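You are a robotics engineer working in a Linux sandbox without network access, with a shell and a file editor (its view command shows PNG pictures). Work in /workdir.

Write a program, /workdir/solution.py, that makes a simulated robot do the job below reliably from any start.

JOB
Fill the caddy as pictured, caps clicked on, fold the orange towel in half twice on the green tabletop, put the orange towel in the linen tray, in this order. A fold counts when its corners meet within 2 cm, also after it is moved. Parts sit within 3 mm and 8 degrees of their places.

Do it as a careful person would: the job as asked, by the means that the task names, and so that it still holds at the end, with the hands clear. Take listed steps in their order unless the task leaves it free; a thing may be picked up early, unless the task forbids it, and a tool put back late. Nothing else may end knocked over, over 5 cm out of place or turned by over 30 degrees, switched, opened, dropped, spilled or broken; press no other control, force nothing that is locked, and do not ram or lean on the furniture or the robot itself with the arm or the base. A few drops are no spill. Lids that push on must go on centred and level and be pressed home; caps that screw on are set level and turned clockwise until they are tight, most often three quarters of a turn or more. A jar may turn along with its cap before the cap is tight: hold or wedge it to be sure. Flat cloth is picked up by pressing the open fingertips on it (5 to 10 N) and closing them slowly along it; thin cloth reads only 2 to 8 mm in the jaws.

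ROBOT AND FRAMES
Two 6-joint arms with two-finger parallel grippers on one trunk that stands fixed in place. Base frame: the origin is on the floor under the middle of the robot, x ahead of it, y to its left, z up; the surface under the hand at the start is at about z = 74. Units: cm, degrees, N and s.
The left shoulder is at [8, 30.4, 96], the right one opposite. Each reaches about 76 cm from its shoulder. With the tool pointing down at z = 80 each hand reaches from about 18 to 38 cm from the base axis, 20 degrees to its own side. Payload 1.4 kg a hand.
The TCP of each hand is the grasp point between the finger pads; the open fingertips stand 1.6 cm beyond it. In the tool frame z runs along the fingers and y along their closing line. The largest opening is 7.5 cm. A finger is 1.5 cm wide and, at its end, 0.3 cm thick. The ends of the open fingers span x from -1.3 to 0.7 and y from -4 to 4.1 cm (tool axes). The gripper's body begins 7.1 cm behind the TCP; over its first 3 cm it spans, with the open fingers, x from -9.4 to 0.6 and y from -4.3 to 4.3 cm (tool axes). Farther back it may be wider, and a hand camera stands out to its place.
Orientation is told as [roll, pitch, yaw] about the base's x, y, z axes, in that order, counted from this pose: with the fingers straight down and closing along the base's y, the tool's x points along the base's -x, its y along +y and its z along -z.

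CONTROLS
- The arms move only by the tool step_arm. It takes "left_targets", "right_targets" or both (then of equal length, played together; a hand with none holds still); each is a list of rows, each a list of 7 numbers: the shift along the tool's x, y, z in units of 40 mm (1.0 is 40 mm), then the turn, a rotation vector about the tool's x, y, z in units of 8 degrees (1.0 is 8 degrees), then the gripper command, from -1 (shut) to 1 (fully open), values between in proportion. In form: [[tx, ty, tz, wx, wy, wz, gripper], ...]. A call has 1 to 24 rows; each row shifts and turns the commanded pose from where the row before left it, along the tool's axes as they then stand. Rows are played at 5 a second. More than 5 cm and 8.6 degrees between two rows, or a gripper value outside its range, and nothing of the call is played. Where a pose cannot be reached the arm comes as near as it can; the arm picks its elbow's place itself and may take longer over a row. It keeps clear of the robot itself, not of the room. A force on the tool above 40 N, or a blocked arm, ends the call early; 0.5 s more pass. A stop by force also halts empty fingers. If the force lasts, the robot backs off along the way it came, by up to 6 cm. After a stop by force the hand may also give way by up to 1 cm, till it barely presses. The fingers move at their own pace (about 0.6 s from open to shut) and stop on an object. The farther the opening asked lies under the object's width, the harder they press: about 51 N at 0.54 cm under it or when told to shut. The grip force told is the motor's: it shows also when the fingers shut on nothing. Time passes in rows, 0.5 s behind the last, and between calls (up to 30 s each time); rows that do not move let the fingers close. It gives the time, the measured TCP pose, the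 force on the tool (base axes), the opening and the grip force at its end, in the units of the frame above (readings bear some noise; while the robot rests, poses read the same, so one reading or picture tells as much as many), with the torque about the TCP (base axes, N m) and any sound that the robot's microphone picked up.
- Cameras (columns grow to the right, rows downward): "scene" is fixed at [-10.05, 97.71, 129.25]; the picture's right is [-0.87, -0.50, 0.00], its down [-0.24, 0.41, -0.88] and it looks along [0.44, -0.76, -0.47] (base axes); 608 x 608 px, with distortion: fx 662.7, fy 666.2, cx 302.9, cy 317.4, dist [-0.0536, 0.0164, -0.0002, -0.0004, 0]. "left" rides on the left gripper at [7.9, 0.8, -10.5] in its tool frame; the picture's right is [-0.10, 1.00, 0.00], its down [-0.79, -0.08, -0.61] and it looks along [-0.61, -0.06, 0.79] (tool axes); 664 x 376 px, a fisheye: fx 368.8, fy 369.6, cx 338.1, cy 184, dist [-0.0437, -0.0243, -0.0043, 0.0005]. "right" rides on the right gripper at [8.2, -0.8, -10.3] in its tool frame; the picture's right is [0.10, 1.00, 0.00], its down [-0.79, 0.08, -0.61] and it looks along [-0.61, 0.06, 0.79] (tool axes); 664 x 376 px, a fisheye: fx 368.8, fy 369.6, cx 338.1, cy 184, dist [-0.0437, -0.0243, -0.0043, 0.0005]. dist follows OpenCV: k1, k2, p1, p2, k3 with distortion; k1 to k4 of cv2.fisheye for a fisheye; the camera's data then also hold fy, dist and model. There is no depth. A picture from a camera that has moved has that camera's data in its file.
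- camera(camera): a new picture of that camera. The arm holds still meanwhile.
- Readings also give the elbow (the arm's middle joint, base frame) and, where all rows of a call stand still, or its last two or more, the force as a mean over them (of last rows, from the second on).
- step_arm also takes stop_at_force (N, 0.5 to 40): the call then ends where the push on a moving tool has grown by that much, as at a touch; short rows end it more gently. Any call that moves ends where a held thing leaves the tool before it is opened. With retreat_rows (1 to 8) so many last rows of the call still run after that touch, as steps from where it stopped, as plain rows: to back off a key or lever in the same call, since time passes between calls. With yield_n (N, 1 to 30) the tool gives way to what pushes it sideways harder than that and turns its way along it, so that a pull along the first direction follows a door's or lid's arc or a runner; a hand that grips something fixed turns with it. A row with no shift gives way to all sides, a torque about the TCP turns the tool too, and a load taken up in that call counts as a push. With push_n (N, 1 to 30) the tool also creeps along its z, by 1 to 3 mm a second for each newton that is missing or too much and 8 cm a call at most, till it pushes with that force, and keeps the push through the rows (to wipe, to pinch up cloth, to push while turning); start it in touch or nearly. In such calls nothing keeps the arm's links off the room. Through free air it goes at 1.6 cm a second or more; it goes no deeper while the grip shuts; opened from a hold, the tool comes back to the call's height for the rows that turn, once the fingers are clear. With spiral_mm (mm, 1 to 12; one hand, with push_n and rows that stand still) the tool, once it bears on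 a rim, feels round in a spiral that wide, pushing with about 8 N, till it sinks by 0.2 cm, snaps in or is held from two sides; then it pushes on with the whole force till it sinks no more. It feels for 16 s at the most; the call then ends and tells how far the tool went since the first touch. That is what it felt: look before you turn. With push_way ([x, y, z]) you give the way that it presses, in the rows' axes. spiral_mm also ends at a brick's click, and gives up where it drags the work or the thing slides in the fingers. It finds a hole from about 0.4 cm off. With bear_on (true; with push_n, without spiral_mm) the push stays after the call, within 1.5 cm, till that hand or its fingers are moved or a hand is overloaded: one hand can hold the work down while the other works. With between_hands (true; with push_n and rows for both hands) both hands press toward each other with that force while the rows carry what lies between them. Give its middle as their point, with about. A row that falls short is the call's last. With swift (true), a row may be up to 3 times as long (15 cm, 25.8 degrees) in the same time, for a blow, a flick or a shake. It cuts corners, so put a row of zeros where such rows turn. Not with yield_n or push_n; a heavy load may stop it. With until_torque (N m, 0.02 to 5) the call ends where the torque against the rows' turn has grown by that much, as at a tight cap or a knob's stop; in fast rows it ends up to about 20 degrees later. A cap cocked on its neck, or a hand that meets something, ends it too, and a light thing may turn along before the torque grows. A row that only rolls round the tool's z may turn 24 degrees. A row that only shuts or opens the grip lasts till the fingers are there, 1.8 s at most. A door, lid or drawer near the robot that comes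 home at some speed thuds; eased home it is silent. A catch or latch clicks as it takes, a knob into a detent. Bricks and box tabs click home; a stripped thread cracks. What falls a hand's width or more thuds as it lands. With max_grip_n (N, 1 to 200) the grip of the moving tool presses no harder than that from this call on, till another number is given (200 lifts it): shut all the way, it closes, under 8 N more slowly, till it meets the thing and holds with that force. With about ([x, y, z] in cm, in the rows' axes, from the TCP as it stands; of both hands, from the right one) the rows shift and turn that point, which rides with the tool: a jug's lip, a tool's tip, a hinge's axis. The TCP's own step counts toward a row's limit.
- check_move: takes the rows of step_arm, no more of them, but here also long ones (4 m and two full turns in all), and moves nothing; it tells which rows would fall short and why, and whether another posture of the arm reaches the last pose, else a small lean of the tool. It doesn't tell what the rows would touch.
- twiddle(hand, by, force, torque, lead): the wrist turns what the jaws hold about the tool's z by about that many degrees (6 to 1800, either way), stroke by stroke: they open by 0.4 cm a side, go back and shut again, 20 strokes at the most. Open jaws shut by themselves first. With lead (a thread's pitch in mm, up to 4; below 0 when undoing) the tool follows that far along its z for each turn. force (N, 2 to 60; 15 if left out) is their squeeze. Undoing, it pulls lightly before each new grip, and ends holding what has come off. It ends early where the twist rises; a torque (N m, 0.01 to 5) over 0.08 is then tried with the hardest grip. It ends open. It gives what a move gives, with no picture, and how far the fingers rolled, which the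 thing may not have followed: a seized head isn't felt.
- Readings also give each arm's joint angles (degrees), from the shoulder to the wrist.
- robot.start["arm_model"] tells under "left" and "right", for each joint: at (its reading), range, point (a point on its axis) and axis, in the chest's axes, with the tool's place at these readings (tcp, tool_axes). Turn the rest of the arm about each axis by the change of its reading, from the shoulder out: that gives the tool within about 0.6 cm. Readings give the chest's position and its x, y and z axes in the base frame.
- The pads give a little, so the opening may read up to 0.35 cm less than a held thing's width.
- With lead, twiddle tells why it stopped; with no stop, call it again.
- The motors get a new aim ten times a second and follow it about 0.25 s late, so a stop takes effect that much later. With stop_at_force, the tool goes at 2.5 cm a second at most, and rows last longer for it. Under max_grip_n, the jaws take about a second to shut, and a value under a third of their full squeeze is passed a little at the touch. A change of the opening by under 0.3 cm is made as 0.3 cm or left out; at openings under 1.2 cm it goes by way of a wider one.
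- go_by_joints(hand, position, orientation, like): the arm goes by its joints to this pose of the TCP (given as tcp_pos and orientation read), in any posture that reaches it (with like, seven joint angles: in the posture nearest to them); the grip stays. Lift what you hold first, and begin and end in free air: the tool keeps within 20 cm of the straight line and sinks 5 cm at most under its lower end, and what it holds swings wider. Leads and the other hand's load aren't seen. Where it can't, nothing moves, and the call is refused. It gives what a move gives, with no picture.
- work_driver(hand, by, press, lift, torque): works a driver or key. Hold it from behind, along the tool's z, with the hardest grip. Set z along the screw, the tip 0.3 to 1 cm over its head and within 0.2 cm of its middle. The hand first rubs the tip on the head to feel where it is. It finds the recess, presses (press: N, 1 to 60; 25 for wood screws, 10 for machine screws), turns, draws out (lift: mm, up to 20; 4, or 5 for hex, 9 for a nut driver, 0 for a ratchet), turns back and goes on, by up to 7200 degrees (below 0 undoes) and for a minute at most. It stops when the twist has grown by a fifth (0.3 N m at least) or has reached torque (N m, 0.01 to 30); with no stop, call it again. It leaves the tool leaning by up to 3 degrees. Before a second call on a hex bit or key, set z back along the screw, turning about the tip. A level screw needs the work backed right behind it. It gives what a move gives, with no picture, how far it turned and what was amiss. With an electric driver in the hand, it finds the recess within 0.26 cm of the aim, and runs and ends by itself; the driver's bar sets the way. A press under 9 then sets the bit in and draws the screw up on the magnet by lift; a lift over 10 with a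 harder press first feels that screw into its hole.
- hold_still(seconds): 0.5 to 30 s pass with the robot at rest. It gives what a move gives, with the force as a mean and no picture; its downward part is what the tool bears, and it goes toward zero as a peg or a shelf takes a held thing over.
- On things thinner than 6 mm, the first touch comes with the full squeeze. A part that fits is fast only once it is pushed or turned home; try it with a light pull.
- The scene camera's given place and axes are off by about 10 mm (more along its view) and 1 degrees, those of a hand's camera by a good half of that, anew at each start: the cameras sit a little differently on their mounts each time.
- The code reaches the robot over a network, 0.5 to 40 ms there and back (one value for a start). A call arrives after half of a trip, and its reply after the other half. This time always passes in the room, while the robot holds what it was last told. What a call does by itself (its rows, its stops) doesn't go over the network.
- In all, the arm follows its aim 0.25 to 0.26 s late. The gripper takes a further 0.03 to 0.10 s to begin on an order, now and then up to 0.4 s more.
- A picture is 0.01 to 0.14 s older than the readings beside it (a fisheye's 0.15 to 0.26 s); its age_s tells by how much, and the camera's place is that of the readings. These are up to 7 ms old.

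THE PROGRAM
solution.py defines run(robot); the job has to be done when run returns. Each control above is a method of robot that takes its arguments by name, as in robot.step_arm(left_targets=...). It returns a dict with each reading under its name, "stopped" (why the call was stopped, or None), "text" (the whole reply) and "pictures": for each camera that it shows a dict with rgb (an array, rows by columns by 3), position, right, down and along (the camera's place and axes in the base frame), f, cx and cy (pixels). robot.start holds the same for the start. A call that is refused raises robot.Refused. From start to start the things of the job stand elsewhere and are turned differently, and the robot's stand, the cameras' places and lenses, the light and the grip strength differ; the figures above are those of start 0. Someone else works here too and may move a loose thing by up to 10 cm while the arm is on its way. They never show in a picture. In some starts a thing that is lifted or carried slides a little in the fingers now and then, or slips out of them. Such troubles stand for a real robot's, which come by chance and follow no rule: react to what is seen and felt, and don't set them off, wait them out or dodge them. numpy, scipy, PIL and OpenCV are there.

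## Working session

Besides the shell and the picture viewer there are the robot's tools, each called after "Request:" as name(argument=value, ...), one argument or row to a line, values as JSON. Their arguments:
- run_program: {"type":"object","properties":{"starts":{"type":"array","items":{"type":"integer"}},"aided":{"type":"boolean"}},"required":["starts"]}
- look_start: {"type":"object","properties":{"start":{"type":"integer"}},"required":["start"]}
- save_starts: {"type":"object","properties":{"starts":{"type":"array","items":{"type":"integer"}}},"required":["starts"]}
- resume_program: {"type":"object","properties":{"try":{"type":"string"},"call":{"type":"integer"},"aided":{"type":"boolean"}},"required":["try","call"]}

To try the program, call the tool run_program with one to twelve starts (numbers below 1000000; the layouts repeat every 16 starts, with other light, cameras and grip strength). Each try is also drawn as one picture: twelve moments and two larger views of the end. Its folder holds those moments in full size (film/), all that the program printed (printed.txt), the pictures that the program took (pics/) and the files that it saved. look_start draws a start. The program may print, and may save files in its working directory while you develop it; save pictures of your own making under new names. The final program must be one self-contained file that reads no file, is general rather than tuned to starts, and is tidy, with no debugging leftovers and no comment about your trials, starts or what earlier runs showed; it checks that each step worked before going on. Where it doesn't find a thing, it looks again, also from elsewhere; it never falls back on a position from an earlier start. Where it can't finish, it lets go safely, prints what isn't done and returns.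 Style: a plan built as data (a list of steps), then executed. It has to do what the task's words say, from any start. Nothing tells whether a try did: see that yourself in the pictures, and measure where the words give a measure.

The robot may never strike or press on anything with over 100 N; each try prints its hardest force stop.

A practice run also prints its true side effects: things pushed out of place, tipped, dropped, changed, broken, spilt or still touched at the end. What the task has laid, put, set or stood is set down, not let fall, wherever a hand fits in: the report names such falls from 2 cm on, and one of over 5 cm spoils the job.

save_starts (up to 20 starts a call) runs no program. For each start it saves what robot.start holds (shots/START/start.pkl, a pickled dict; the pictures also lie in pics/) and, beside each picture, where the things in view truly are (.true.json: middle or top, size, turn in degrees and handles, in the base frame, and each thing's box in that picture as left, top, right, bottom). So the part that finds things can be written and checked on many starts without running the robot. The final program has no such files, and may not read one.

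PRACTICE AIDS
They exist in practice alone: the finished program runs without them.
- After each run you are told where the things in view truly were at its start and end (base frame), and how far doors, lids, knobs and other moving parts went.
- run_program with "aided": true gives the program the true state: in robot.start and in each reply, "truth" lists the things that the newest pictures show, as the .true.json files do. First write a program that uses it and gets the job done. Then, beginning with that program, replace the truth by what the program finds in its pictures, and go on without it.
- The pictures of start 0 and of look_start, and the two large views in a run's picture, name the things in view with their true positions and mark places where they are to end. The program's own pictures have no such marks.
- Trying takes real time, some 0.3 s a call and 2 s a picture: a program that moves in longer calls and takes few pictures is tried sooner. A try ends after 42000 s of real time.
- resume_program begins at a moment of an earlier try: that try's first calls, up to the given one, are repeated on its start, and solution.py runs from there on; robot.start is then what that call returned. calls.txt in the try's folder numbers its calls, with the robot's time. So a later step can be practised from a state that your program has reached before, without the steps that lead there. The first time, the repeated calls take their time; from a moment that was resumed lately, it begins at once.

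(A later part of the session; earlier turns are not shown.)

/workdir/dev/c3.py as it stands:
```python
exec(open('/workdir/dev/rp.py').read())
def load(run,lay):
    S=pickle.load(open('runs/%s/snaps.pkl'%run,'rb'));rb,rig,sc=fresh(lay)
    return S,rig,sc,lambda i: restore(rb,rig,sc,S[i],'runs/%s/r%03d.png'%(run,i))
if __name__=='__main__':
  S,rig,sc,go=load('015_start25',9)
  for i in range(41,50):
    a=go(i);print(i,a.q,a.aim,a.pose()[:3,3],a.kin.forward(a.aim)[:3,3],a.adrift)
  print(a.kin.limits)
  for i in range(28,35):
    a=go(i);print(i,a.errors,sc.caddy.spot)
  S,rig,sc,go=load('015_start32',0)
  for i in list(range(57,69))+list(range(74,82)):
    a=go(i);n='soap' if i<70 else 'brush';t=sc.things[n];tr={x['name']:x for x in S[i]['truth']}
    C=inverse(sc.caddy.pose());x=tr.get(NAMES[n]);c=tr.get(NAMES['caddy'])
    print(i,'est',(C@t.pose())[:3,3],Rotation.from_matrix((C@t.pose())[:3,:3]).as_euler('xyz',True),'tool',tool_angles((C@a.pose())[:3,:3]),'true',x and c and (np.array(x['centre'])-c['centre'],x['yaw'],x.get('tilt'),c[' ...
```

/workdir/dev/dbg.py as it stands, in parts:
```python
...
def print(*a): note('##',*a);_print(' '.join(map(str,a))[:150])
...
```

```bash
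cd /workdir && cat src/60_parts.py; for f in dev/dbg.py dev/res.py dev/tw.py dev/e14.py dev/e11.py dev/build.sh dev/mont.py dev/callno.py; do echo "#### $f"; cat $f; done
```

```text
# ---------------------------------------------------------------- filling the caddy

SURVEY = [(36, 28, 96, 0, 0), (22, 46, 98, 0, 0), (23, 14, 98, 0, 0), (30, 40, 98, 0, 80), (30, 22, 98, 0, -70),
          (40, 50, 96, -10, 0), (42, 8, 96, -10, 0), (28, 22, 98, 0, 95), (24, 54, 98, 5, 35), (26, 4, 96, 0, -30)]
PARK = {"left": (30, 44, 99, -10, 0), "right": (28, -33, 100, -10, 0)}
PECKS = [0, -0.1, 0.1, 0, -0.22, 0.22, 0]

# The toe's way in: how far it is drawn past its place, how far it dips under the rim, and the share of the lean.
TOE_FIRST = [(-0.38, 0.1, 1), (-0.33, 0.4, 1), (-0.1, 0.45, 1), (0.13, 0.48, 1), (0.33, 0.5, 1),
             (0.33, 0.55, 0.75), (0.28, 0.62, 0.5), (0.22, 0.7, 0.25), (0.15, 0.82, 0)]

# A seat: what goes in, onto what and where, how it is taken, how far below the rim it ends, the point of its
# bottom that goes in first, the lean (degrees about x and y) that makes that point the lowest, the way it is
# then drawn against the wall, and whether it clicks.
Seat = namedtuple("Seat", "thing base at grip depth toe lean draw clicks", defaults=((0, 0, 0),) * 3 + (False,))


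def station(x, y, z, pitch, yaw):
    return pose((x, y, z), tool_axes(0, pitch, yaw))


def clicked(sounds):
    return "snap" in sounds or "click" in sounds


class Filler:
    """Takes the loose parts with the left hand and seats them."""

    def __init__(self, rig, scene):
        self.rig, self.scene, self.arm = rig, scene, rig.left
        self.seat = self.thing = self.base = self.hold = self.home = None

    def look(self, wanted=None):
        view = self.scene.look(self.arm)
        for thing in self.scene.held_by(self.arm):
            if not self.is_holding():
                raise Trouble(f"the {thing.name} has left the fingers")
            self.scene.measure_held(view, thing)
        return self.scene.update(view, wanted)

    def is_holding(self):
        return self.arm.width > max(0.07, self.hold.width - 0.6) and self.arm.width < self.hold.width + 0.35

    def survey(self, wanted=None, least=3):
        """Look over the table from one place after another, and closely at each hint, until the things are found."""
        scene, arm = self.scene, self.arm
        places = [station(*place) for place in SURVEY if arm.reaches(station(*place))]
        for count in range(24):
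            missing = [thing for thing in wanted or scene.things.values() if not thing.found and thing is not scene.tray]
            if count >= least and not missing:
                return
            if count == max(least, 1):
                scene.glance()
            hinted = [thing.holder or thing for thing in missing if (thing.holder or thing).hints]
            if count >= least and hinted and count % 3 < 2:
                spot = hinted[0].hints.pop(0)
                hinted[0].hints = [other for other in hinted[0].hints if norm((other - spot)[:2]) > 3]
                try:
                    place = vantage(scene, arm, vec(*spot[:2], TABLE_Z + hinted[0].height / 2), CRUISE + 2, -15)
                except Trouble:
                    continue
            elif places:
                place = places.pop(0)
            else:
                continue
            self.rig.travel(arm, place, 93.0, WIDEST)
            self.look()

    def fill(self, seat):
        """Seat a part, starting over when it was moved, has slipped or does not go in."""
        self.seat, self.thing, self.base = seat, self.scene.things[seat.thing], self.scene.things[seat.base]
        if self.base is not self.scene.caddy and not self.base.seated:
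            raise Trouble(f"the {self.base.name} is not in its place")
        tried, staged = [], False
        for _ in range(8):
            self.survey([self.thing, self.base], 0)
            if not (self.thing.found and self.base.found):
                raise Trouble(f"the {self.thing.name} is not to be found")
            try:
                rim = seat.depth * UP
                ways_in = [pose(rim + 3 * UP), self.leant(rim + UP, 1), self.leant(rim - 0.5 * UP, 1)]
                hold = choose_hold(self.scene, self.arm, self.thing, seat.grip, self.base,
                                   self.base.pose() @ pose(seat.at), ways_in, tried)
                if hold is None or (hold.cost > 3.0 and not staged):
                    staged = True
                    self.stage(tried)
                    continue
                self.take(hold, tried)
                self.bring()
                self.insert()
                fast = seat.clicks and self.press()
                self.release(self.base, pose(seat.at))
                self.check(fast)
                return
            except Trouble as trouble:
                print(f"{self.thing.name}: {trouble}")
                self.recover()
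        raise Trouble(f"the {self.thing.name} would not go into its place")

    def stage(self, tried):
        """Move a thing that no one grip can take to its seat to where it is easier to get at."""
        scene, thing = self.scene, self.thing
        for spot, yaw in zip(free_spots(scene, thing)[::3], (0, 30, -30, 60, -60, 0)):
            place = on_table(*spot[:2], yaw)
            hold = choose_hold(scene, self.arm, thing, self.seat.grip, scene.caddy, place, [pose(4 * UP)], tried)
            if hold is not None:
                self.take(hold, tried)
                place = place @ pose(R=self.upright())
                self.home = None, None, place
                self.set_down()
                tried.clear()
                return
        raise Trouble("the hand has no room to take it")

    def take(self, hold, tried):
        """Close in on the thing, looking at each stage, grip it and lift it."""
        rig, scene, arm, thing, grip = self.rig, self.scene, self.arm, self.thing, self.seat.grip
        self.hold = hold
        planned = thing.pose()
        tried.append((planned @ hold.pick)[:3, :3])
        _, pitch, yaw = tool_angles(tried[-1])
        rig.travel(arm, vantage(scene, arm, apply(planned, (0, 0, thing.height / 2)), CRUISE, pitch, yaw), CRUISE, WIDEST)
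        for stage, rise in enumerate((thing.height - grip.height + 2.2, 0.0, 0.0)):
            if not self.spots(thing) and (stage == 0 or not thing.found):
                raise Trouble("it does not show where it was")
            drift = difference(thing.pose(), planned)
            if norm(drift[:3]) > 1.2 or norm(drift[3:]) > 0.2:
                tried.clear()
                raise Trouble("it has been moved")
            target = shifted(thing.pose() @ hold.pick, rise * UP)
            if stage == 0:
                rig.travel(arm, target, CRUISE, hold.opening)
            elif stage == 1:
                rig.move(arm, target, 1.0, rest=2)
            else:
                rig.trim(arm, target, within=0.12)
        rig.set_jaws([arm], 0.0, rest=5, max_grip_n=grip.force)
        note("took", arm.width, vec(*hold.gaps, hold.cost), tool_angles(arm.pose()[:3, :3]), tool_angles((self.base.pose() @ hold.place)[:3, :3]), apply(inverse(arm.pose()), thing.pose()[:3, 3]) - inverse(hold.pick)[:3, 3])
        if not self.is_holding():
            raise Trouble("the fingers missed it")
        self.home = thing.holder, thing.offset, thing.pose()
        offset = inverse(arm.pose()) @ thing.pose()
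        if thing.period:
            across = max((sign * axis for axis in offset[:3, :2].T for sign in (1, -1)), key=lambda axis: axis[1])
            offset = nudged(offset, np.r_[0, 0, 0, cross(across, vec(0, 1, 0))])
        offset[1, 3] -= apply(offset, (0, 0, grip.height))[1]
        thing.put_on(arm, offset)
        rig.move(arm, shifted(arm.pose(), 3 * UP), 1.0, rest=2)
        self.look()

    def spots(self, thing):
        """Look, and tell whether the thing showed."""
        if thing.holder is None or thing.holder.name == "coin holder":
            return (thing.holder or thing) in self.look(thing.holder or thing)
        view = self.scene.look(self.arm)
        unmasked = copy.copy(view)
        unmasked.labels = view.labels.copy()
        self.scene.update(view)
        unmasked.pose = view.pose
        return self.scene.measure_seated(unmasked, thing)

    def carrying_level(self):
        return max(CRUISE, CRUISE - 2.5 + self.arm.pose()[2, 3] - self.thing.pose()[2, 3])

    def leant(self, shift, leaning):
        """The thing's pose in its seat's frame, for a shift of its toe and a share of its lean."""
        return pose(vec(*self.seat.toe) + shift, rot(np.radians(self.seat.lean) * leaning)) @ pose(-vec(*self.seat.toe))

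    def upright(self):
        """How the thing will be turned in its seat."""
        R = (self.hold.place @ inverse(self.hold.pick))[:3, :3]
        return R if self.thing.name == "coin" else turn_z(bearing(R[:, 0]))

    def hand_for(self, shift, leaning=0.0):
        seated = self.base.pose() @ pose(self.seat.at) @ self.leant(shift, leaning) @ pose(R=self.upright())
        return seated @ inverse(self.thing.offset)

    def foot(self):
        """Where the thing is, from its seat."""
        return apply(inverse(self.base.pose()), self.thing.pose()[:3, 3]) - self.seat.at

    def lower(self, shift, leaning=0.0, step=0.4, rest=0):
        self.rig.creep(self.arm, self.hand_for(shift, leaning), self.thing.offset[:3, 3], step, rest=rest)

    def bring(self):
        self.rig.travel(self.arm, self.hand_for((0, 0, self.seat.depth + 3.0)), self.carrying_level())
        note("bring", [t.name for t in self.look(self.scene.caddy) if t.seated or t is self.scene.caddy])

    def insert(self):
        """Lower the thing into its seat. It goes in toe first, is drawn against the wall and stood up.

        Where it meets the rim, lift it, look again and try a little aside. A touch from below turns the wrist
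        forward, so what is not drawn in is offered a little short.
        """
        arm, rim, way = self.arm, self.seat.depth * UP, vec(*self.seat.draw)
        probe, short = max(-0.1, self.seat.depth - 1.5) * UP, 0.0 if way.any() else -0.2
        for peck in PECKS:
            aside = vec(short, peck, 0)
            start = aside - 0.38 * way + rim
            self.lower(start + UP, 1, 0.7, rest=2)
            self.look()
            self.lower(start + 0.35 * UP, 1)
            if way.any():
                poses = [self.hand_for(aside + slide * way + rim - dip * UP, lean) for slide, dip, lean in TOE_FIRST]
                self.rig.play({arm: arm.along(poses + [self.hand_for(aside + 0.08 * way + probe)])}, rest=2)
            else:
                self.rig.trim(arm, self.hand_for(start + 0.15 * UP), self.thing.offset[:3, 3], 0.16)
                self.lower(aside + probe, step=0.3, rest=2)
            self.look()
            x, y, z = self.foot()
            note("peck", aside, "seen", self.foot(), round(tilt_of(self.thing.pose()), 1), arm.force)
            sunk = self.seat.depth - z
            if sunk > 0.9 or (sunk > 0.45 and math.hypot(x, y) < 0.5 and tilt_of(self.thing.pose()) < 4):
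                if probe[2] > 0:
                    self.lower(vec(x, y, -0.1))
                return
            short = float(np.clip(short - 0.15 * np.sign(x) * (abs(x) > 0.45), -0.5, 0.2))
            self.lower(aside + rim + 1.8 * UP, step=0.8)
        raise Trouble("it does not go in")

    def press(self):
        """Press straight down, harder and harder. Returns whether it clicked."""
        rig, arm = self.rig, self.arm
        rig.heard, rest = "", arm.here
        rig.set_jaws([arm], 0.0, max_grip_n=45)
        try:
            for push in (8, 14, 20, 25, 30, 34):
                rig.play({arm: [rest] * 2}, push=-push * UP, rest=2)
                note("press", push, self.foot(), arm.force, rig.heard)
                if clicked(rig.heard):
                    break
            rig.play({arm: [rest] * 3})
        except Stopped as stop:
            print(f"{self.thing.name}: {stop}")
        return clicked(rig.heard)

    def release(self, holder, offset):
        self.thing.put_on(holder, offset)
        self.rig.set_jaws([self.arm], min(WIDEST, self.arm.width + 0.7), rest=3)
        self.rig.rise(self.arm, max(CRUISE, self.arm.pose()[2, 3] + 5))

    def check(self, fast):
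        """See that the thing sits in its place. One that lies on the rim stays known as it lies there."""
        thing = self.thing
        middle = apply(thing.pose(), (0, 0, thing.height / 2))
        for pitch, yaw in ((-15, 0), (-10, -45), (-10, 45)):
            self.rig.travel(self.arm, vantage(self.scene, self.arm, middle, CRUISE, pitch, yaw), CRUISE, WIDEST)
            if self.spots(thing):
                x, y, z = self.foot()
                note("check", self.foot(), round(tilt_of(thing.pose()), 1), thing.offset[:3, 0], fast)
                astray = math.hypot(x, y) > 0.35 + 0.3 * self.seat.depth or z > 0.2 + 0.23 * self.seat.depth
                if not fast and (astray or tilt_of(thing.pose()) > 6):
                    raise Trouble("it sits askew")
                break
        else:
            note("check failed")
        if self.seat.clicks and not fast:
            raise Trouble("it has not clicked")
        thing.put_on(self.base, pose(self.seat.at), seated=True)

    def set_down(self):
        """Put what the hand holds where it is at home."""
        rig, arm, thing = self.rig, self.arm, self.thing
        holder, offset, place = self.home
        try:
            rig.travel(arm, shifted(place @ inverse(thing.offset), 4 * UP), self.carrying_level())
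            self.scene.measure_held(self.scene.look(arm), thing)
            rig.move(arm, shifted(place @ inverse(thing.offset), -0.15 * UP), 0.5, rest=1)
        except Trouble as trouble:
            print(f"{thing.name}: {trouble}")
        if holder is None:
            self.scene.forget(thing, (*thing.pose()[:2, 3], bearing(thing.pose()[:3, 0])), 0.4, 4.0)
        self.release(holder, offset)

    def recover(self):
        """Leave the hand empty and high. What it still holds is set down where it came from."""
        rig, arm, thing = self.rig, self.arm, self.thing
        if thing.holder is arm and self.is_holding():
            self.set_down()
            return
        if thing.holder is arm:
            thing.hints = [vec(*thing.pose()[:2, 3], 0)]
            thing.lose()
        rig.set_jaws([arm], max(arm.width, self.hold.opening) if self.hold else WIDEST)
        rig.rise(arm, CRUISE)


BOTTLE_GRIP = Grip(6.6, PAD, {None: 3.8}, 20, 1.2, -10)
CAP_GRIP = Grip(1.3, PAD, {None: 2.7}, 25, 1.0, -10)
SEATS = [*(Seat(f"{name} bottle", "caddy", (*at, FLOOR), BOTTLE_GRIP, 2.57, (-1.89, 0, 0), (0, -9, 0), (-1, 0, 0))
           for name, at in RINGS.items()),
         *(Seat(f"{name} cap", f"{name} bottle", (0, 0, COLLAR), CAP_GRIP, 1.16, (-0.95, 0, 0), (0, -9, 0), (1, 0, 0), True)
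           for name in RINGS),
         Seat("soap", "caddy", (*SOAP_DISH, FLOOR), Grip(2.3, PAD, {0: 5.0, 90: 3.4}, 15, 1.0, -28), 0.87,
              (-1.7, 2.5, 0), (-8, -12.5, 0), (-1, 0.7, 0)),
         Seat("brush", "caddy", (*BRUSH_DISH, FLOOR), Grip(2.3, PAD, {0: 6.4, 90: 2.4}, 15, 1.0, -28), 0.87,
              (-1.2, 3.2, 0), (-6.3, -17, 0), (-1, 0.7, 0)),
         Seat("mug", "caddy", (*MUG_RING, FLOOR), Grip(5.6, PAD, {None: 4.85}, 12, 1.2, -20), 1.57,
              (-2.15, 0, 0), (0, -7, 0), (-1, 0, 0)),
         Seat("coin", "caddy", (*SLOT, FLOOR + 1.3), Grip(0.0, PAD + (0, 0, 1.05), {0: 0.2}, 15, 1.0, -15), 1.22)]
#### dev/dbg.py
import time,pickle
np.set_printoptions(suppress=True,linewidth=250,precision=2)
NAMES={'caddy':'shower caddy','blue bottle':'shampoo bottle','green bottle':'shower gel bottle','pink bottle':'conditioner bottle','mug':'tooth mug','blue cap':'blue bottle cap','green cap':'green bottle cap','pink cap':'pink bottle cap','soap':'guest soap','brush':'small nail brush','coin holder':'token holder','coin':'shower coin'}
TRUTH={};SNAPS=[];KEYS=set()
_print=print;LOG=open('log.txt','w')
def note(*a): _print('  [%d]'%(len(SNAPS)-1),*a,file=LOG,flush=True)
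def print(*a): note('##',*a);_print(' '.join(map(str,a))[:150])
def snapshot(sc):
    return dict(mean=sc.mean.copy(),cov=sc.cov.copy(),arms={a.name:{k:copy.deepcopy(v) for k,v in vars(a).items() if k not in('errors','index','kin')} for a in sc.rig.arms},
        things={n:(t.holder.name if t.holder else None,t.offset,t.placed,t.seated) for n,t in sc.things.items()})
_look=Scene.look
def _look2(self,arm):
    rb=self.rig.robot;snap=snapshot(self);snap['arm']=arm.name
    class P:
        def camera(s,camera):
            p=rb.camera(camera=camera);snap['truth']=p.get('truth',[]);snap['pic']={k:v for k,v in p['pictures'][camera].items() if k!='rgb'};return p
    self.rig.robot=P()
    try: v=_look(self,arm)
    finally: self.rig.robot=rb
    for t in snap['truth']: TRUTH[t['name']]=t
    v.number=len(SNAPS);SNAPS.append(snap);cv2.imwrite('r%03d.png'%v.number,v.rgb[...,::-1].astype(np.uint8));return v
Scene.look=_look2
_update=Scene.update
def _update2(self,view,wanted=None):
    seen=_update(self,view,wanted)
    im=np.ascontiguousarray(view.rgb[...,::-1].astype(np.uint8))
    for t in self.things.values():
        if t.found:
            for x in outline(view,t.shape,t.pose(),self.around(view,t))[1]: cv2.circle(im,tuple(np.rint(x*16).astype(int)),10,(0,0,255) if t in seen else (255,255,0),-1,cv2.LINE_AA,4)
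    cv2.imwrite('o%03d.jpg'%view.number,im[::-1,::-1])
    return seen
Scene.update=_update2
_take=Rig.take
def _take2(self,reply):
    new=[k for k in reply if not k.startswith(('left','right','chest')) and k not in('stopped','text','t','pictures','truth','stops so far')]
    if new: note('REPLY t',reply.get('t'),{k:reply[k] for k in new})
    _take(self,reply)
Rig.take=_take2
def tru(n): return np.array(TRUTH[NAMES[n]]['centre']) if NAMES[n] in TRUTH else np.zeros(3)
def dump(): pickle.dump(SNAPS,open('snaps.pkl','wb'))
#### dev/res.py
def resumed(robot,runs):
    class F: start=pickle.load(open('/workdir/shots/0/start.pkl','rb'))
    rig=Rig(F);sc=Scene(rig);rig.robot=robot
    name,pic=next(iter(robot.start['pictures'].items()))
    allsn=[(norm(vec(*s['pic']['position'])-pic['position']),run,i,s) for run,i in runs for s in [pickle.load(open('/workdir/runs/%s/snaps.pkl'%run,'rb'))[i]]]
    d,run,i,snap=min(allsn,key=lambda e:e[0]);note('resumed',run,i,d)
    n=len(snap['mean']);sc.mean[:n]=snap['mean'];sc.cov[:n,:n]=snap['cov']
    for a in rig.arms: vars(a).update(copy.deepcopy(snap['arms'][a.name]))
    for n,(h,o,pl,se) in snap['things'].items():
        t=sc.things[n];t.holder=None if h is None else sc.things.get(h) or getattr(rig,h);t.offset=o;t.placed=pl;t.seated=se
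    return rig,sc,snap
#### dev/tw.py
ENDS=[('018_start19',106),('018_start25',105),('018_start32',125)]
TIP=vec(-0.12,0,1.65)
class Lab:
    def __init__(s,robot,runs=None):
        s.robot=robot;s.rig,s.sc,snap=resumed(robot,runs or ENDS);s.L,s.R=s.rig.arms;s.k=0
        if not runs:
            coin=s.sc.things['coin'];coin.put_on(s.sc.caddy,pose((*SLOT,FLOOR+1.3)),True)
        for t in snap['truth']: TRUTH[t['name']]=t
        s.off=snap.get('off',(s.sc.caddy.pose()[:3,3]-tru('caddy'))*(1,1,0))
    def look(s,arm):
        v=s.sc.look(arm);SNAPS[-1]['off']=s.off;return v
    def corners(s): return np.array(TRUTH['orange towel']['own_corners'])+s.off
    def scene(s,label=''):
        r=s.robot.camera(camera='scene');cv2.imwrite('s%03d.png'%s.k,np.asarray(r['pictures']['scene']['rgb'])[...,::-1]);s.k+=1
        for t in r['truth']: TRUTH[t['name']]=t
        s.tell('s%03d '%(s.k-1)+label)
    def tell(s,label=''):
        t=TRUTH['orange towel'];note(label,s.corners().round(1).tolist(),t['top_z'],t['lies_open'],'L',apply(s.L.pose(),TIP),s.L.width,'R',apply(s.R.pose(),TIP),s.R.width)
    def at(s,p,yaw,pitch=0,roll=0):
        R=tool_axes(roll,pitch,yaw);return pose(vec(*p)-R@TIP,R)
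    def fit(s,arm,p,yaw,start=0):
        for pitch in range(start,-70,-4):
            T=s.at(p,yaw,pitch)
            if arm.reaches(T,shifted(T,3*UP)): return T
        raise Trouble('no reach %s %s'%(p,yaw))
    def pinch(s,arm,xy,yaw,opening=4.0,force=6,z=TABLE_Z):
        T=s.fit(arm,(*xy[:2],z),yaw);rig=s.rig
        rig.travel(arm,shifted(T,4*UP),88,opening);s.look(arm)
        rig.move(arm,shifted(T,0.0*UP),0.7);a=apply(arm.pose(),TIP)
        g=arm.goal
        rig.play({arm:[g]*2},push=-force*UP,rest=1);b=apply(arm.pose(),TIP);f=arm.force;s.look(arm)
        rig.set_jaws([arm],0.0,rows=8,rest=3,max_grip_n=200);c=apply(arm.pose(),TIP)
        note('pinch',xy,tool_angles(T[:3,:3]),a,b,f,c,arm.force,'w',arm.width)
        rig.play({arm:[g]+arm.line(shifted(T,3*UP),1.0,g)},rest=1);s.look(arm);s.tell('pinched')
    def both(s,A,B,step=2.5,**k):
        n=max(steps_between(a.pose(),T,step) for a,T in((s.L,A),(s.R,B)))
        s.rig.play({a:a.along([blend(a.pose(),T,(i+1)/n) for i in range(n)]) for a,T in((s.L,A),(s.R,B))},**k)
#### dev/e14.py
def run(robot):
    b=Lab(robot);rig,sc,L,R=b.rig,b.sc,b.L,b.R
    try:
        rig.travel(L,station(30,44,99,-10,0),93,WIDEST)
        for st in ((32,-8,96,-5,50),(36,0,92,-10,30),(28,-30,100,5,-20),(32,-45,95,10,0)):
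            rig.travel(R,station(*st),93,WIDEST);note([t.name for t in sc.update(b.look(R))],sc.tray.spot)
        b.scene();C=b.corners();m=C.mean(axis=0)
        rig.travel(R,station(26,-36,100,-20,40),93)
        d=unit((m-C[3])*(1,1,0));b.pinch(L,C[3]+0.3*d,bearing(d))
        y0=bearing(d);x=min(m[0],44)
        rig.move(L,b.fit(L,(x,m[1]+6,100),y0),2.5)
        rig.move(L,b.fit(L,(x,m[1]+10,114),y0),2.5)
        rig.move(L,b.fit(L,(x-8,m[1]+28,90),y0),2.5);b.look(R);b.scene()
        C=b.corners();b.pinch(R,C[2]+2.0*heading(50),50)
        b.both(b.fit(L,(40,8,104),-40),b.fit(R,(40,-24,104),40),rest=5);b.scene();b.look(L);b.look(R)
        for w in (36,38,40,42):
            b.both(b.fit(L,(40,-8+w/2,104),-40),b.fit(R,(40,-8-w/2,104),40),rest=3);b.scene(str(w));note(L.force,R.force);b.look(L);b.look(R)
    except Trouble as e: print('TROUBLE',e)
    finally: dump()
#### dev/e11.py
def run(robot):
    rig=Rig(robot);sc=Scene(rig);F=Filler(rig,sc);arm=rig.left
    try:
        for a in rig.arms: rig.settle(a)
        rig.travel(rig.right,station(*PARK['right']),95)
        F.survey()
        for seat in SEATS:
            note(seat.thing)
            try: F.fill(seat);note('TRUE rel',tru(seat.thing)-tru(seat.base),TRUTH.get(NAMES[seat.thing],{}).get('tilt'),'caddy',tru('caddy'))
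            except Trouble as e: print('TROUBLE',e)
    finally: dump()
#### dev/build.sh
#!/bin/bash
# dev/build.sh [dev files...] : src + extras -> solution.py
cd /workdir
python3 - "$@" <<'P'
import sys,glob
fs=sorted(glob.glob('src/*.py'))+sys.argv[1:]
open('solution.py','w').write('\n\n\n'.join(open(f).read().strip('\n') for f in fs)+'\n')
compile(open('solution.py').read(),'solution.py','exec')
P
#### dev/mont.py
import sys,cv2,numpy as np
def mont(files,out,cols=2,scale=1.0,rot=False):
    ims=[];files=[f for f in files if not isinstance(f,str) or __import__("os").path.exists(f)]
    for f in files:
        im=cv2.imread(f) if isinstance(f,str) else f
        if rot: im=im[::-1,::-1].copy()
        im=cv2.resize(im,None,fx=scale,fy=scale,interpolation=cv2.INTER_CUBIC if scale>1 else cv2.INTER_AREA)
        if isinstance(f,str): cv2.putText(im,f.split('/')[-1][:-4],(3,12),0,0.4,(0,255,255),1)
        ims.append(im)
    h=max(i.shape[0] for i in ims);w=max(i.shape[1] for i in ims)
    rows=(len(ims)+cols-1)//cols
    M=np.zeros((h*rows,w*cols,3),np.uint8)
    for k,im in enumerate(ims): M[k//cols*h:k//cols*h+im.shape[0],k%cols*w:k%cols*w+im.shape[1]]=im
    cv2.imwrite(out,M)
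if __name__=='__main__':
    mont(sys.argv[5:],sys.argv[1],int(sys.argv[2]),float(sys.argv[3]),sys.argv[4]=='r')
#### dev/callno.py
"""callno.py LABEL runs... : the call to resume from for the first look after a label (or a snapshot number)"""
import sys,re,glob,os
for run in sys.argv[2:]:
    L=open('runs/%s/log.txt'%run).read().splitlines()
    i=int(sys.argv[1]) if sys.argv[1].isdigit() else [int(re.match(r'\s*\[(-?\d+)\]',l).group(1)) for l in L if re.fullmatch(r'\s*\[-?\d+\] '+sys.argv[1],l)][0]
    P=sorted([os.path.basename(f) for f in glob.glob('runs/%s/pics/*.png'%run) if '/000_' not in f],key=lambda f:int(f.split('_')[0]))
    C=[l for l in open('runs/%s/calls.txt'%run).read().splitlines() if 'camera' in l]
    C=[c for c,p in zip(C,P) if 'scene' not in p]
    print(run,'snap',i,'call',C[i][:100])
```

```bash
cd /workdir && ls runs/022_start19 | head -80 && cat runs/022_start19/log.txt && python3 - <<'P'
import json
d=json.load(open('shots/3/pics/000_scene.true.json')) if __import__('os').path.exists('shots/3/pics/000_scene.true.json') else None
import glob
print(glob.glob('shots/3/*'), glob.glob('shots/3/pics/*'))
for t in (d if isinstance(d,list) else d.get('things',d)):
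    if 'towel' in t['name'] or 'tray' in t['name'] or 'table' in t['name']: print(t)
P
```

```text
calls.txt
film
film.png
log.txt
o000.jpg
o001.jpg
o002.jpg
o003.jpg
pics
printed.txt
r000.png
r001.png
r002.png
r003.png
r004.png
r005.png
r006.png
r007.png
r008.png
r009.png
r010.png
r011.png
r012.png
r013.png
r014.png
r015.png
r016.png
r017.png
r018.png
r019.png
r020.png
s000.png
s001.png
s002.png
s003.png
s004.png
s005.png
s006.png
snaps.pkl
solution.py
  [-1] resumed 018_start19 106 0.03316624790355597
  [0] ['green bottle', 'blue bottle', 'caddy'] [0. 0. 0.]
  [1] ['caddy', 'coin holder'] [0. 0. 0.]
  [2] ['tray', 'caddy'] [ 37.07 -48.42  -2.11]
  [3] ['tray'] [ 36.68 -48.54  -2.37]
  [3] s000  [[46.4, -14.7, 74.2], [61.0, -21.8, 74.3], [57.5, -30.0, 74.9], [38.1, -12.6, 74.3]] 80.2 0.25 L [30.42 43.95 97.33] 7.5 R [ 31.58 -44.87  93.38] 7.5
  [5] pinch [ 38.35 -12.78  74.3 ] [ -0.   -12.   -29.56] [ 38.34 -13.13  75.13] [ 38.27 -13.02  74.88] [-2.8  0.1 13.4] [ 38.85 -12.58  74.8 ] [-0.4  1.6 13.7] w 0.21
  [6] pinched [[46.4, -14.7, 74.2], [61.0, -21.8, 74.3], [57.5, -30.0, 74.9], [35.4, -10.0, 75.6]] 80.2 0.27 L [ 38.3  -12.4   76.37] 0.19 R [ 26.31 -35.62  98.57] 7.5
  [7] s001  [[31.0, -4.4, 74.3], [56.3, -16.0, 74.3], [49.1, -24.0, 74.3], [32.6, 7.2, 90.8]] 91.1 0.38 L [36.07  8.1  89.98] 0.17 R [ 26.25 -35.7   98.51] 7.5
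  [9] pinch [ 50.37 -22.5   74.3 ] [ 0.  0. 50.] [ 50.28 -22.35  75.03] [ 50.22 -22.27  74.55] [ 1.3  1.3 13.5] [ 49.45 -21.77  74.56] [-3.6  0.9 12.7] w 0.0
  [10] pinched [[31.0, -4.4, 74.3], [56.6, -16.1, 74.3], [49.0, -25.1, 74.3], [32.4, 7.5, 90.7]] 91.0 0.39 L [36.06  8.11 89.99] 0.17 R [ 50.24 -22.63  76.69] 0.0
  [10] s002  [[33.0, 10.5, 76.1], [54.6, -13.0, 74.3], [44.6, -19.5, 74.3], [36.2, 8.3, 104.2]] 104.4 0.28 L [ 39.84   8.07 103.86] 0.17 R [ 39.72 -24.05 104.35] 0.0
  [12] s003 36 [[32.6, 9.9, 76.2], [53.8, -11.3, 74.3], [43.6, -17.3, 74.3], [36.4, 10.3, 104.2]] 104.4 0.28 L [ 40.12  10.04 103.9 ] 0.17 R [ 40.01 -26.12 103.89] 0.0
  [12] [ 4.1 -2.3  2.9] [-2.6  1.1 -3.3]
  [14] s004 38 [[32.5, 11.3, 76.5], [53.7, -11.1, 74.3], [43.4, -17.0, 74.3], [36.4, 11.3, 104.3]] 104.5 0.28 L [ 40.14  10.93 104.05] 0.17 R [ 40.06 -27.02 103.94] 0.0
  [14] [ 3.9 -2.6  2.6] [-3.3  1.2 -3.8]
  [16] s005 40 [[32.1, 12.9, 76.4], [53.3, -9.8, 74.3], [42.9, -15.6, 74.3], [36.1, 12.4, 104.3]] 104.5 0.27 L [ 39.85  12.06 103.96] 0.17 R [ 39.88 -27.84 103.81] 0.0
  [16] [ 3.5 -2.1  2.2] [3.4 0.7 2.6]
  [18] s006 42 [[32.1, 13.9, 76.5], [53.0, -9.1, 74.3], [42.5, -14.7, 74.3], [36.2, 13.5, 104.4]] 104.5 0.28 L [ 39.95  13.02 104.02] 0.17 R [ 39.97 -28.99 103.83] 0.0
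  [18] [ 4.7 -3.4  3.2] [-4.1  0.7 -2.9]
['shots/3/start.pkl', 'shots/3/pics'] ['shots/3/pics/000_scene.png', 'shots/3/pics/000_left.json', 'shots/3/pics/000_left.png', 'shots/3/pics/000_scene.json', 'shots/3/pics/000_scene.true.json', 'shots/3/pics/000_right.true.json', 'shots/3/pics/000_right.png', 'shots/3/pics/000_left.true.json', 'shots/3/pics/000_right.json']
{'name': 'orange towel', 'centre': [49.4, -18.9, 76.1], 'corners': [[36.2, -11.9, 75.3], [46.3, -28.3, 74.3], [62.0, -24.8, 74.3], [47.6, -9.0, 75.6]], 'top_z': 80.2, 'own_corners': [[45.7, -14.4, 74.2], [60.3, -21.5, 74.3], [56.8, -29.7, 74.9], [37.4, -12.3, 74.3]], 'lies_open': 0.25, 'box': [263, 271, 348, 325]}
{'name': 'green tabletop', 'top': [52.0, -11.0, 74.0], 'size': [132.0, 68.0], 'yaw': 90.0}
{'name': 'linen tray', 'centre': [37.2, -47.9, 76.2], 'size': [21.0, 31.0, 4.5], 'yaw': -92.0, 'tilt': 0, 'foot_top_z': [74.0, 78.5], 'box': [323, 248, 401, 292]}
```

```bash
cd /workdir && python3 dev/mont.py v/m.png 3 0.75 n runs/022_start19/s000.png runs/022_start19/s001.png runs/022_start19/s002.png runs/022_start19/s003.png runs/022_start19/s005.png runs/022_start19/s006.png; cat dev/lay.py; nproc
```

```text
import json,numpy as np,cv2
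def layout(k):
    T={}
    for c in ('scene','right','left'):
        for t in json.load(open(f'/workdir/shots/{k}/pics/000_{c}.true.json'))['things']: T[t['name']]=t
    return T
def boxpts(c,size,yaw):
    a=np.radians(yaw);R=np.array([[np.cos(a),-np.sin(a)],[np.sin(a),np.cos(a)]])
    return np.array(c[:2])+np.array([(-1,-1),(1,-1),(1,1),(-1,1)])*np.array(size[:2])/2@R.T
if __name__=='__main__':
  ims=[]
  for k in range(16):
    T=layout(k);S=3.2;im=np.full((int(85*S),int(125*S),3),255,np.uint8)
    px=lambda p: np.rint(np.c_[(50-np.atleast_2d(p)[:,1])*S,(90-np.atleast_2d(p)[:,0])*S]).astype(np.int32)
    tb=T.get('green tabletop');cad=T.get('shower caddy')
    cc=cad['centre'][:2] if cad else (np.array(tb['top'][:2])+(-2,37.5))
    cv2.fillPoly(im,[px(boxpts(np.array(cc)+(2,-37.5),(132,68),90))],(200,230,200))
    cv2.fillPoly(im,[px(boxpts(cc,(21.6,12.4),90))],(150,150,150))
    lf=T.get('leaflet')
    cv2.fillPoly(im,[px(boxpts(np.array(cc)+(20,-2) if not lf else lf['centre'],(44,20),lf['yaw'] if lf else 90))],(220,220,255) if lf else (235,235,235))
    cv2.fillPoly(im,[px(boxpts((0,0),(31,90),0))],(60,60,60))
    for n,col in (('linen tray',(255,120,0)),('token holder',(0,0,0))):
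        if n in T: cv2.fillPoly(im,[px(boxpts(T[n]['centre'],T[n]['size'],T[n]['yaw']))],col)
    t=T['orange towel'];cv2.polylines(im,[px(np.array(t['own_corners']))],True,(0,120,255),2)
    for y in (30.4,-30.4): cv2.circle(im,tuple(px([8,y])[0]),int(54*S),(0,0,255),1)
    cv2.rectangle(im,tuple(px([87,-25])[0]),tuple(px([88,-70])[0]),(0,0,0),-1)
    cv2.putText(im,str(k),(3,15),0,0.6,(0,0,0),2);ims.append(cv2.copyMakeBorder(im,1,1,1,1,0))
    if lf: print(k,lf,cc)
  cv2.imwrite('/workdir/v/m.png',np.vstack([np.hstack(ims[i:i+4]) for i in range(0,16,4)]))
2
```

View /workdir/v/m.png

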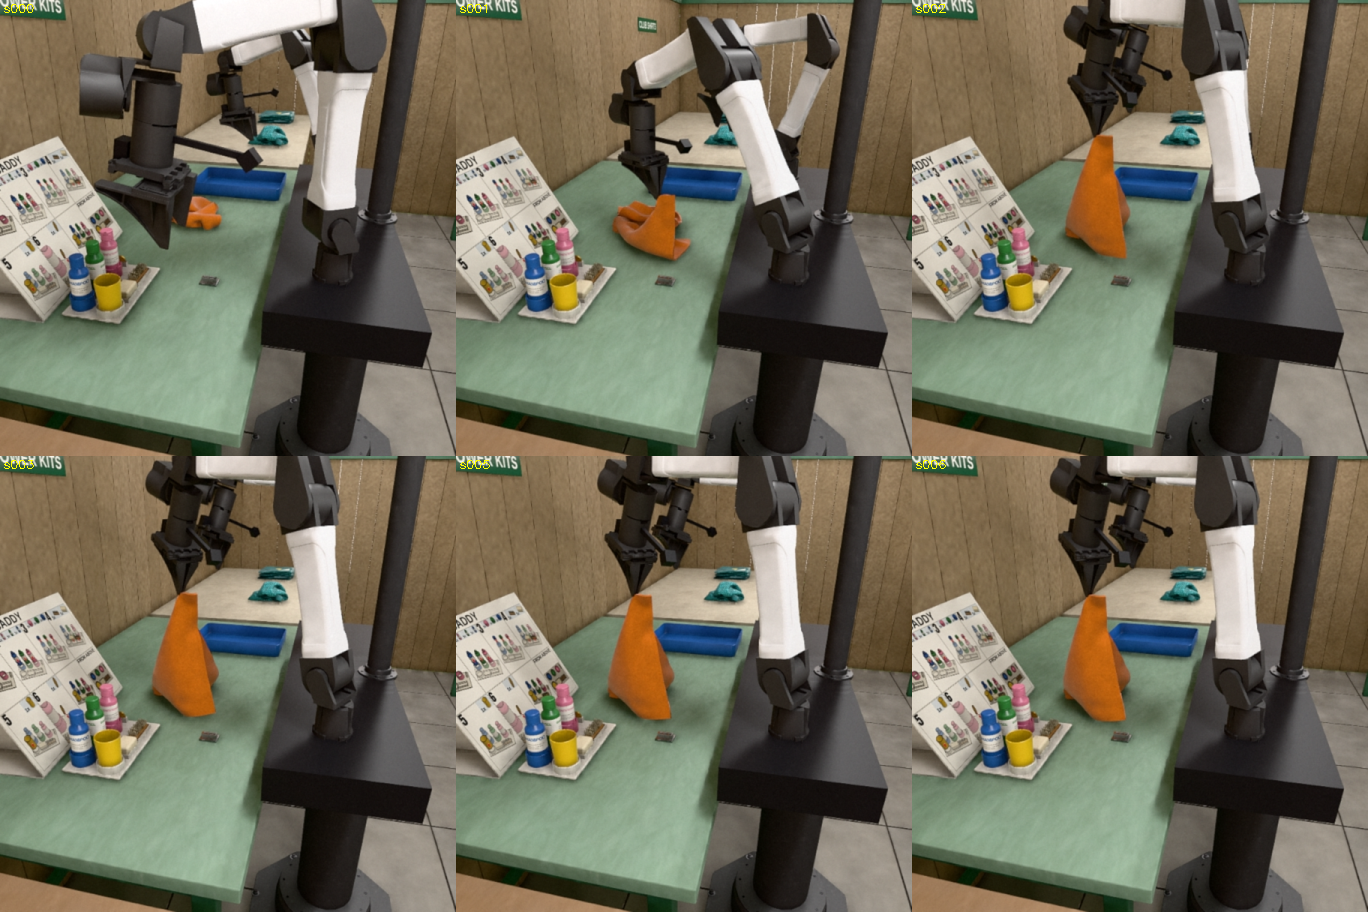

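```bash
cd /workdir && python3 dev/lay.py | cut -c1-250
```

```text
2 {'name': 'leaflet', 'centre': [70.8, 21.8, 87.3], 'size': [42.0, 19.3, 26.5], 'yaw': -82.0, 'tilt': 0, 'foot_top_z': [74.0, 100.5], 'box': [214, 204, 600, 458]} [50.0, 26.5]
6 {'name': 'leaflet', 'centre': [70.0, 10.8, 87.3], 'size': [42.0, 19.3, 26.5], 'yaw': -97.0, 'tilt': 0, 'foot_top_z': [74.0, 100.5], 'box': [249, 248, 510, 437]} [50.0, 21.5]
12 {'name': 'leaflet', 'centre': [71.0, 19.4, 87.3], 'size': [42.0, 19.3, 26.5], 'yaw': -94.0, 'tilt': 0, 'foot_top_z': [74.0, 100.5], 'box': [277, 221, 608, 451]} [50.0, 21.5]
14 {'name': 'leaflet', 'centre': [67.3, 34.0, 87.3], 'size': [42.0, 19.3, 26.5], 'yaw': -85.0, 'tilt': 0, 'foot_top_z': [74.0, 100.5], 'box': [239, 182, 599, 449]} [45.0, 36.5]
```

View /workdir/v/m.png

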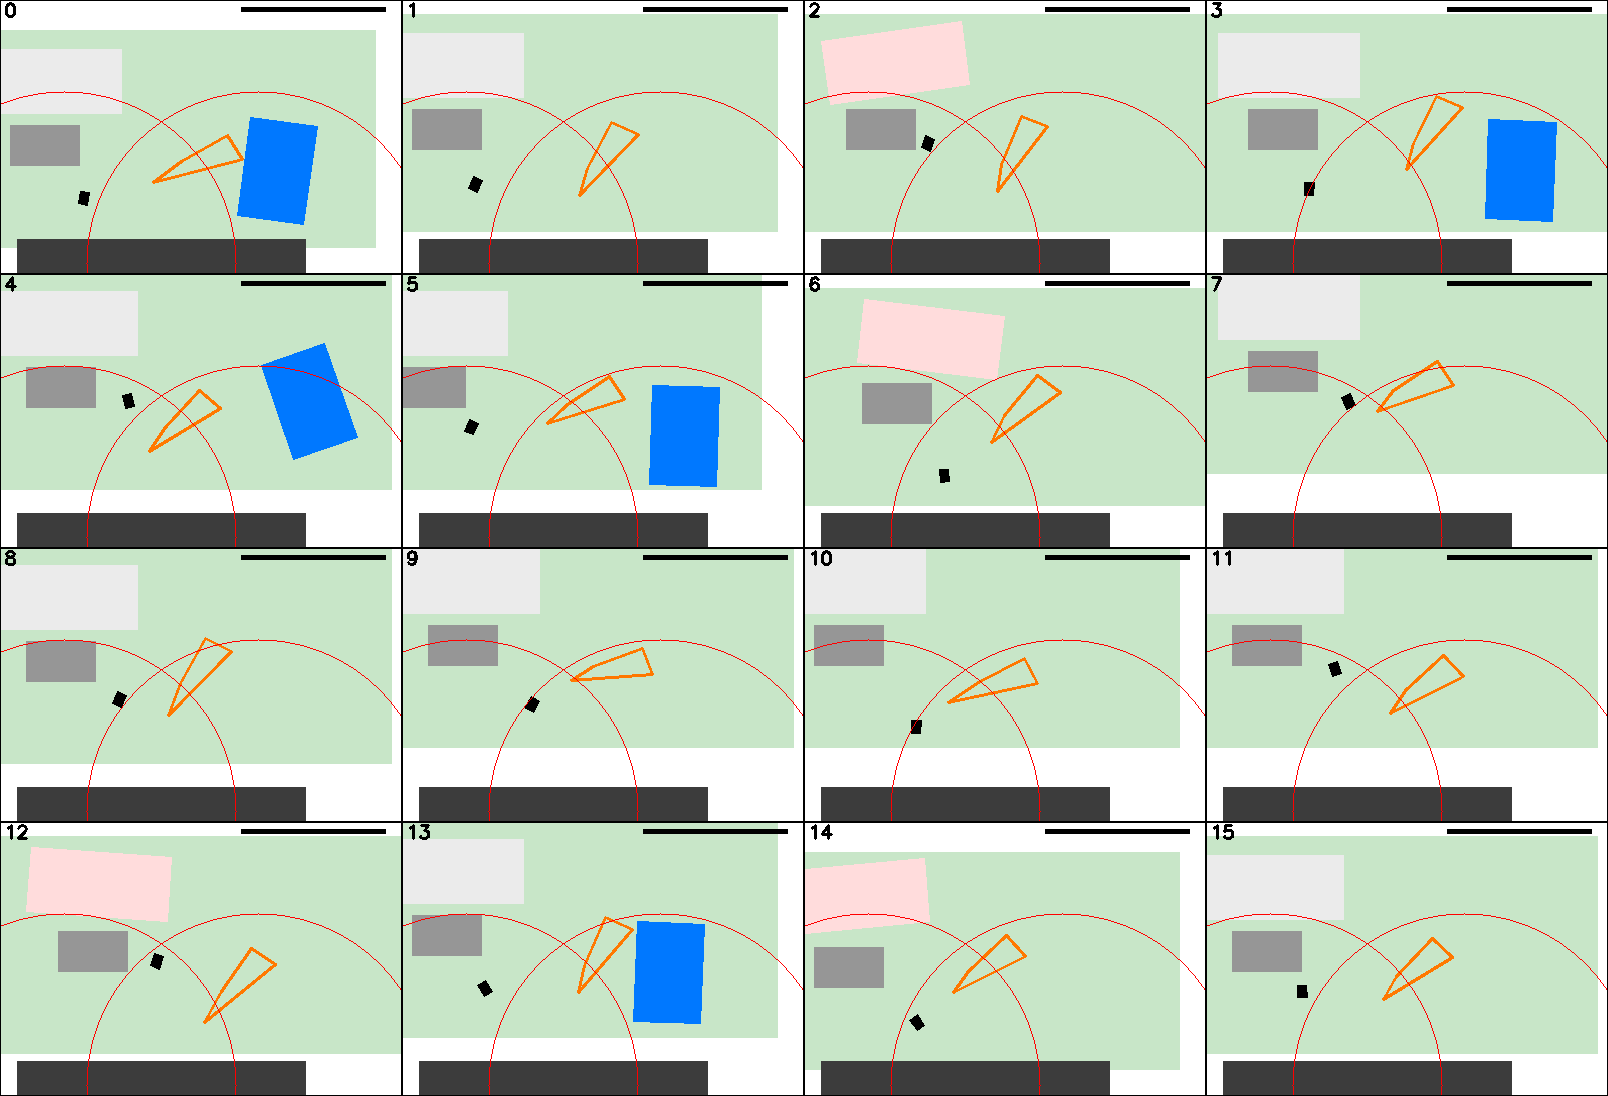

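```bash
cd /workdir && cat dev/vt.py dev/rp.py dev/d3.py; python3 dev/mont.py v/m.png 3 0.8 r runs/022_start19/r00{0,2,4,5,6,7,8,9}.png runs/022_start19/r011.png
```

```text
import sys,pickle,time
sys.path.insert(0,'/workdir/dev')
import glob
for f in sorted(glob.glob('/workdir/src/[1-8]*.py')): exec(compile(open(f).read(),f,'exec'))
from mont import mont
np.set_printoptions(suppress=True,linewidth=200,precision=2)
PAL=np.array([[255,0,255],[110,150,110],[255,80,0],[0,200,0],[180,120,255],[0,120,255],[0,255,255],[30,70,120],[255,255,255],[140,140,140],[20,20,20],[0,0,0]],np.uint8)
def labim(v): return PAL[v.labels]
def draw(v,items,zoom=1,crop=None,im=None,edges=False):
    im=np.ascontiguousarray(v.rgb[...,::-1].astype(np.uint8)) if im is None else im
    im=cv2.resize(im,None,fx=zoom,fy=zoom,interpolation=cv2.INTER_CUBIC);allp=[]
    for shape,T in items:
        P,u,n,c=outline(v,shape,T);allp.append(u)
        for x in u: cv2.circle(im,tuple(np.rint(((x+.5)*zoom-.5)*16).astype(int)),int(6+4*min(zoom,3)),(0,0,255),-1,cv2.LINE_AA,4)
        if edges and len(u):
            off,_=v.find_edges(u,n,c,3,True)
            for x in (u+off[:,None]*n)[np.isfinite(off)]: cv2.circle(im,tuple(np.rint(((x+.5)*zoom-.5)*16).astype(int)),14,(255,255,0),-1,cv2.LINE_AA,4)
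    if crop is not None:
        c=np.vstack(allp).mean(0) if len(np.vstack(allp)) else v.centre
        im=cv2.getRectSubPix(im,(int(crop[0]*zoom),int(crop[1]*zoom)),tuple(map(float,np.rint(c*zoom))))
    return im[::-1,::-1].copy() if v.fisheye else im
from scipy.spatial import cKDTree
def calibrate(make,d,free,V,T,prior=None,its=5,dark=False,first=24,minm=60,pw=3.0,others=None):
    """fit dims d[free] of shape make(d) over views V with free poses T"""
    d=dict(d);prior=stiffness(3,10) if prior is None else prior;d0=dict(d);T0=list(T);n=len(free)
    for it in range(its):
        S=make(d);SS=[make({**d,k:d[k]+0.02}) for k in free];H=np.zeros((n,n));g=np.zeros(n);rs=[];fs=[]
        for k,v in enumerate(V):
            ot=others[k] if others else ()
            f=fit_outline(v,S,T[k],prior,ot,reach=first if it==0 else 6,against_dark=dark,centre=T0[k]);T[k]=f.pose;fs.append(f)
            if not f.good(minm,0.4): continue
            P,u,nn,c=outline(v,S,T[k],ot);off,_=v.find_edges(u,nn,c,3,dark);ok=np.abs(off)<1.5;P,u,nn,off,c=P[ok],u[ok],nn[ok],off[ok],c[ok]
            rate=np.stack([np.einsum("ij,ij->i",v.project(P+0.01*a)-u,nn) for a in np.eye(3)],1)/0.01
            D=[]
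            for s2 in SS:
                _,u2,n2,c2=outline(v,s2,T[k],ot);dist,j=cKDTree(np.c_[u2,n2*15,c2]).query(np.c_[u,nn*15,c])
                e=np.einsum('ij,ij->i',u2[j]-u,unit(n2[j]+nn));D.append(np.where((np.abs(e)<1.2)&(dist<8),e,0)/0.02)
            J=np.hstack([rate,np.cross(P-T[k][:3,3],rate),np.array(D).T]);A=J.T@J;b=J.T@off
            A[:6,:6]+=prior*0.6;b[:6]+=0.6*prior@difference(T0[k],T[k]);K=A[6:,:6]@np.linalg.inv(A[:6,:6])
            H+=A[6:,6:]-K@A[:6,6:];g+=b[6:]-K@b[:6];rs.append(off)
        st=np.linalg.solve(H+pw*np.eye(n),g+pw*np.array([d0[k]-d[k] for k in free]))
        for k,x in zip(free,st): d[k]+=x
        if it>=its-2: print({k:round(float(d[k]),3) for k in free},'rms %.3f'%np.concatenate(rs).std(),len(rs))
    return d,fs
exec(open('/workdir/dev/vt.py').read())
import json,os
NAMES={'caddy':'shower caddy','blue bottle':'shampoo bottle','green bottle':'shower gel bottle','pink bottle':'conditioner bottle','mug':'tooth mug','blue cap':'blue bottle cap','green cap':'green bottle cap','pink cap':'pink bottle cap','soap':'guest soap','brush':'small nail brush','coin holder':'token holder','coin':'shower coin'}
def note(*a): print(' ',*a)
class Fake:
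    def __init__(s,start): s.start=start
    def camera(s,camera): return {'pictures':{camera:s.p}}
def loadpic(f):
    p=json.load(open(f[:-4]+'.json'));p['rgb']=cv2.imread(f)[...,::-1];return p
def fresh(layout):
    start=pickle.load(open('/workdir/shots/%d/start.pkl'%layout,'rb'));rb=Fake(start);rig=Rig(rb);return rb,rig,Scene(rig)
def feed(rb,rig,f,width=7.5):
    arm=rig.left if 'left' in f else rig.right
    p=loadpic(f);T=camera_pose(p)@inverse(arm.mount)
    turn=-bearing(T[:3,3]-arm.kin.points[0]);q=arm.kin.solve(T,vec(turn,20,85,65,90,wrap(turn+bearing(-T[:3,0]))),-5)
    arm.travelled=norm(q-arm.q);arm.way=np.sign(q-arm.q).astype(int);arm.q=q;arm.width=width;rb.p=p;return arm
def pics(run,cam='left'): return sorted(glob.glob('/workdir/runs/%s/pics/*_%s.png'%(run,cam)))[1:]
def restore(rb,rig,sc,snap,f):
    n=len(snap['mean']);sc.mean[:n]=snap['mean'];sc.cov[:n,:n]=snap['cov']
    for a in rig.arms: vars(a).update(copy.deepcopy(snap['arms'][a.name]))
    for n,(h,o,pl,*se) in snap['things'].items():
        t=sc.things[n];t.holder=None if h is None else sc.things.get(h) or getattr(rig,h);t.offset=o;t.placed=pl;t.seated=se[0] if se else h in('caddy',)
    rb.p=dict(snap['pic'],rgb=cv2.imread(f)[...,::-1]);return getattr(rig,snap['arm'])
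exec(open('/workdir/dev/c3.py').read().split("if __name__")[0])
S,rig,sc,go=load('021_start19',3)
a=go(0);ims=[]
def step(i):
    m,c=sc.mean.copy(),sc.cov.copy();a=go(i);sc.mean[:]=m;sc.cov=c;return sc.look(a)
for i in (0,1,2,3,4,5,11,12):
    v=step(i);t=time.time();print([t.name for t in sc.update(v)],round(time.time()-t,2),sc.tray.spot)
print(a.errors)
```

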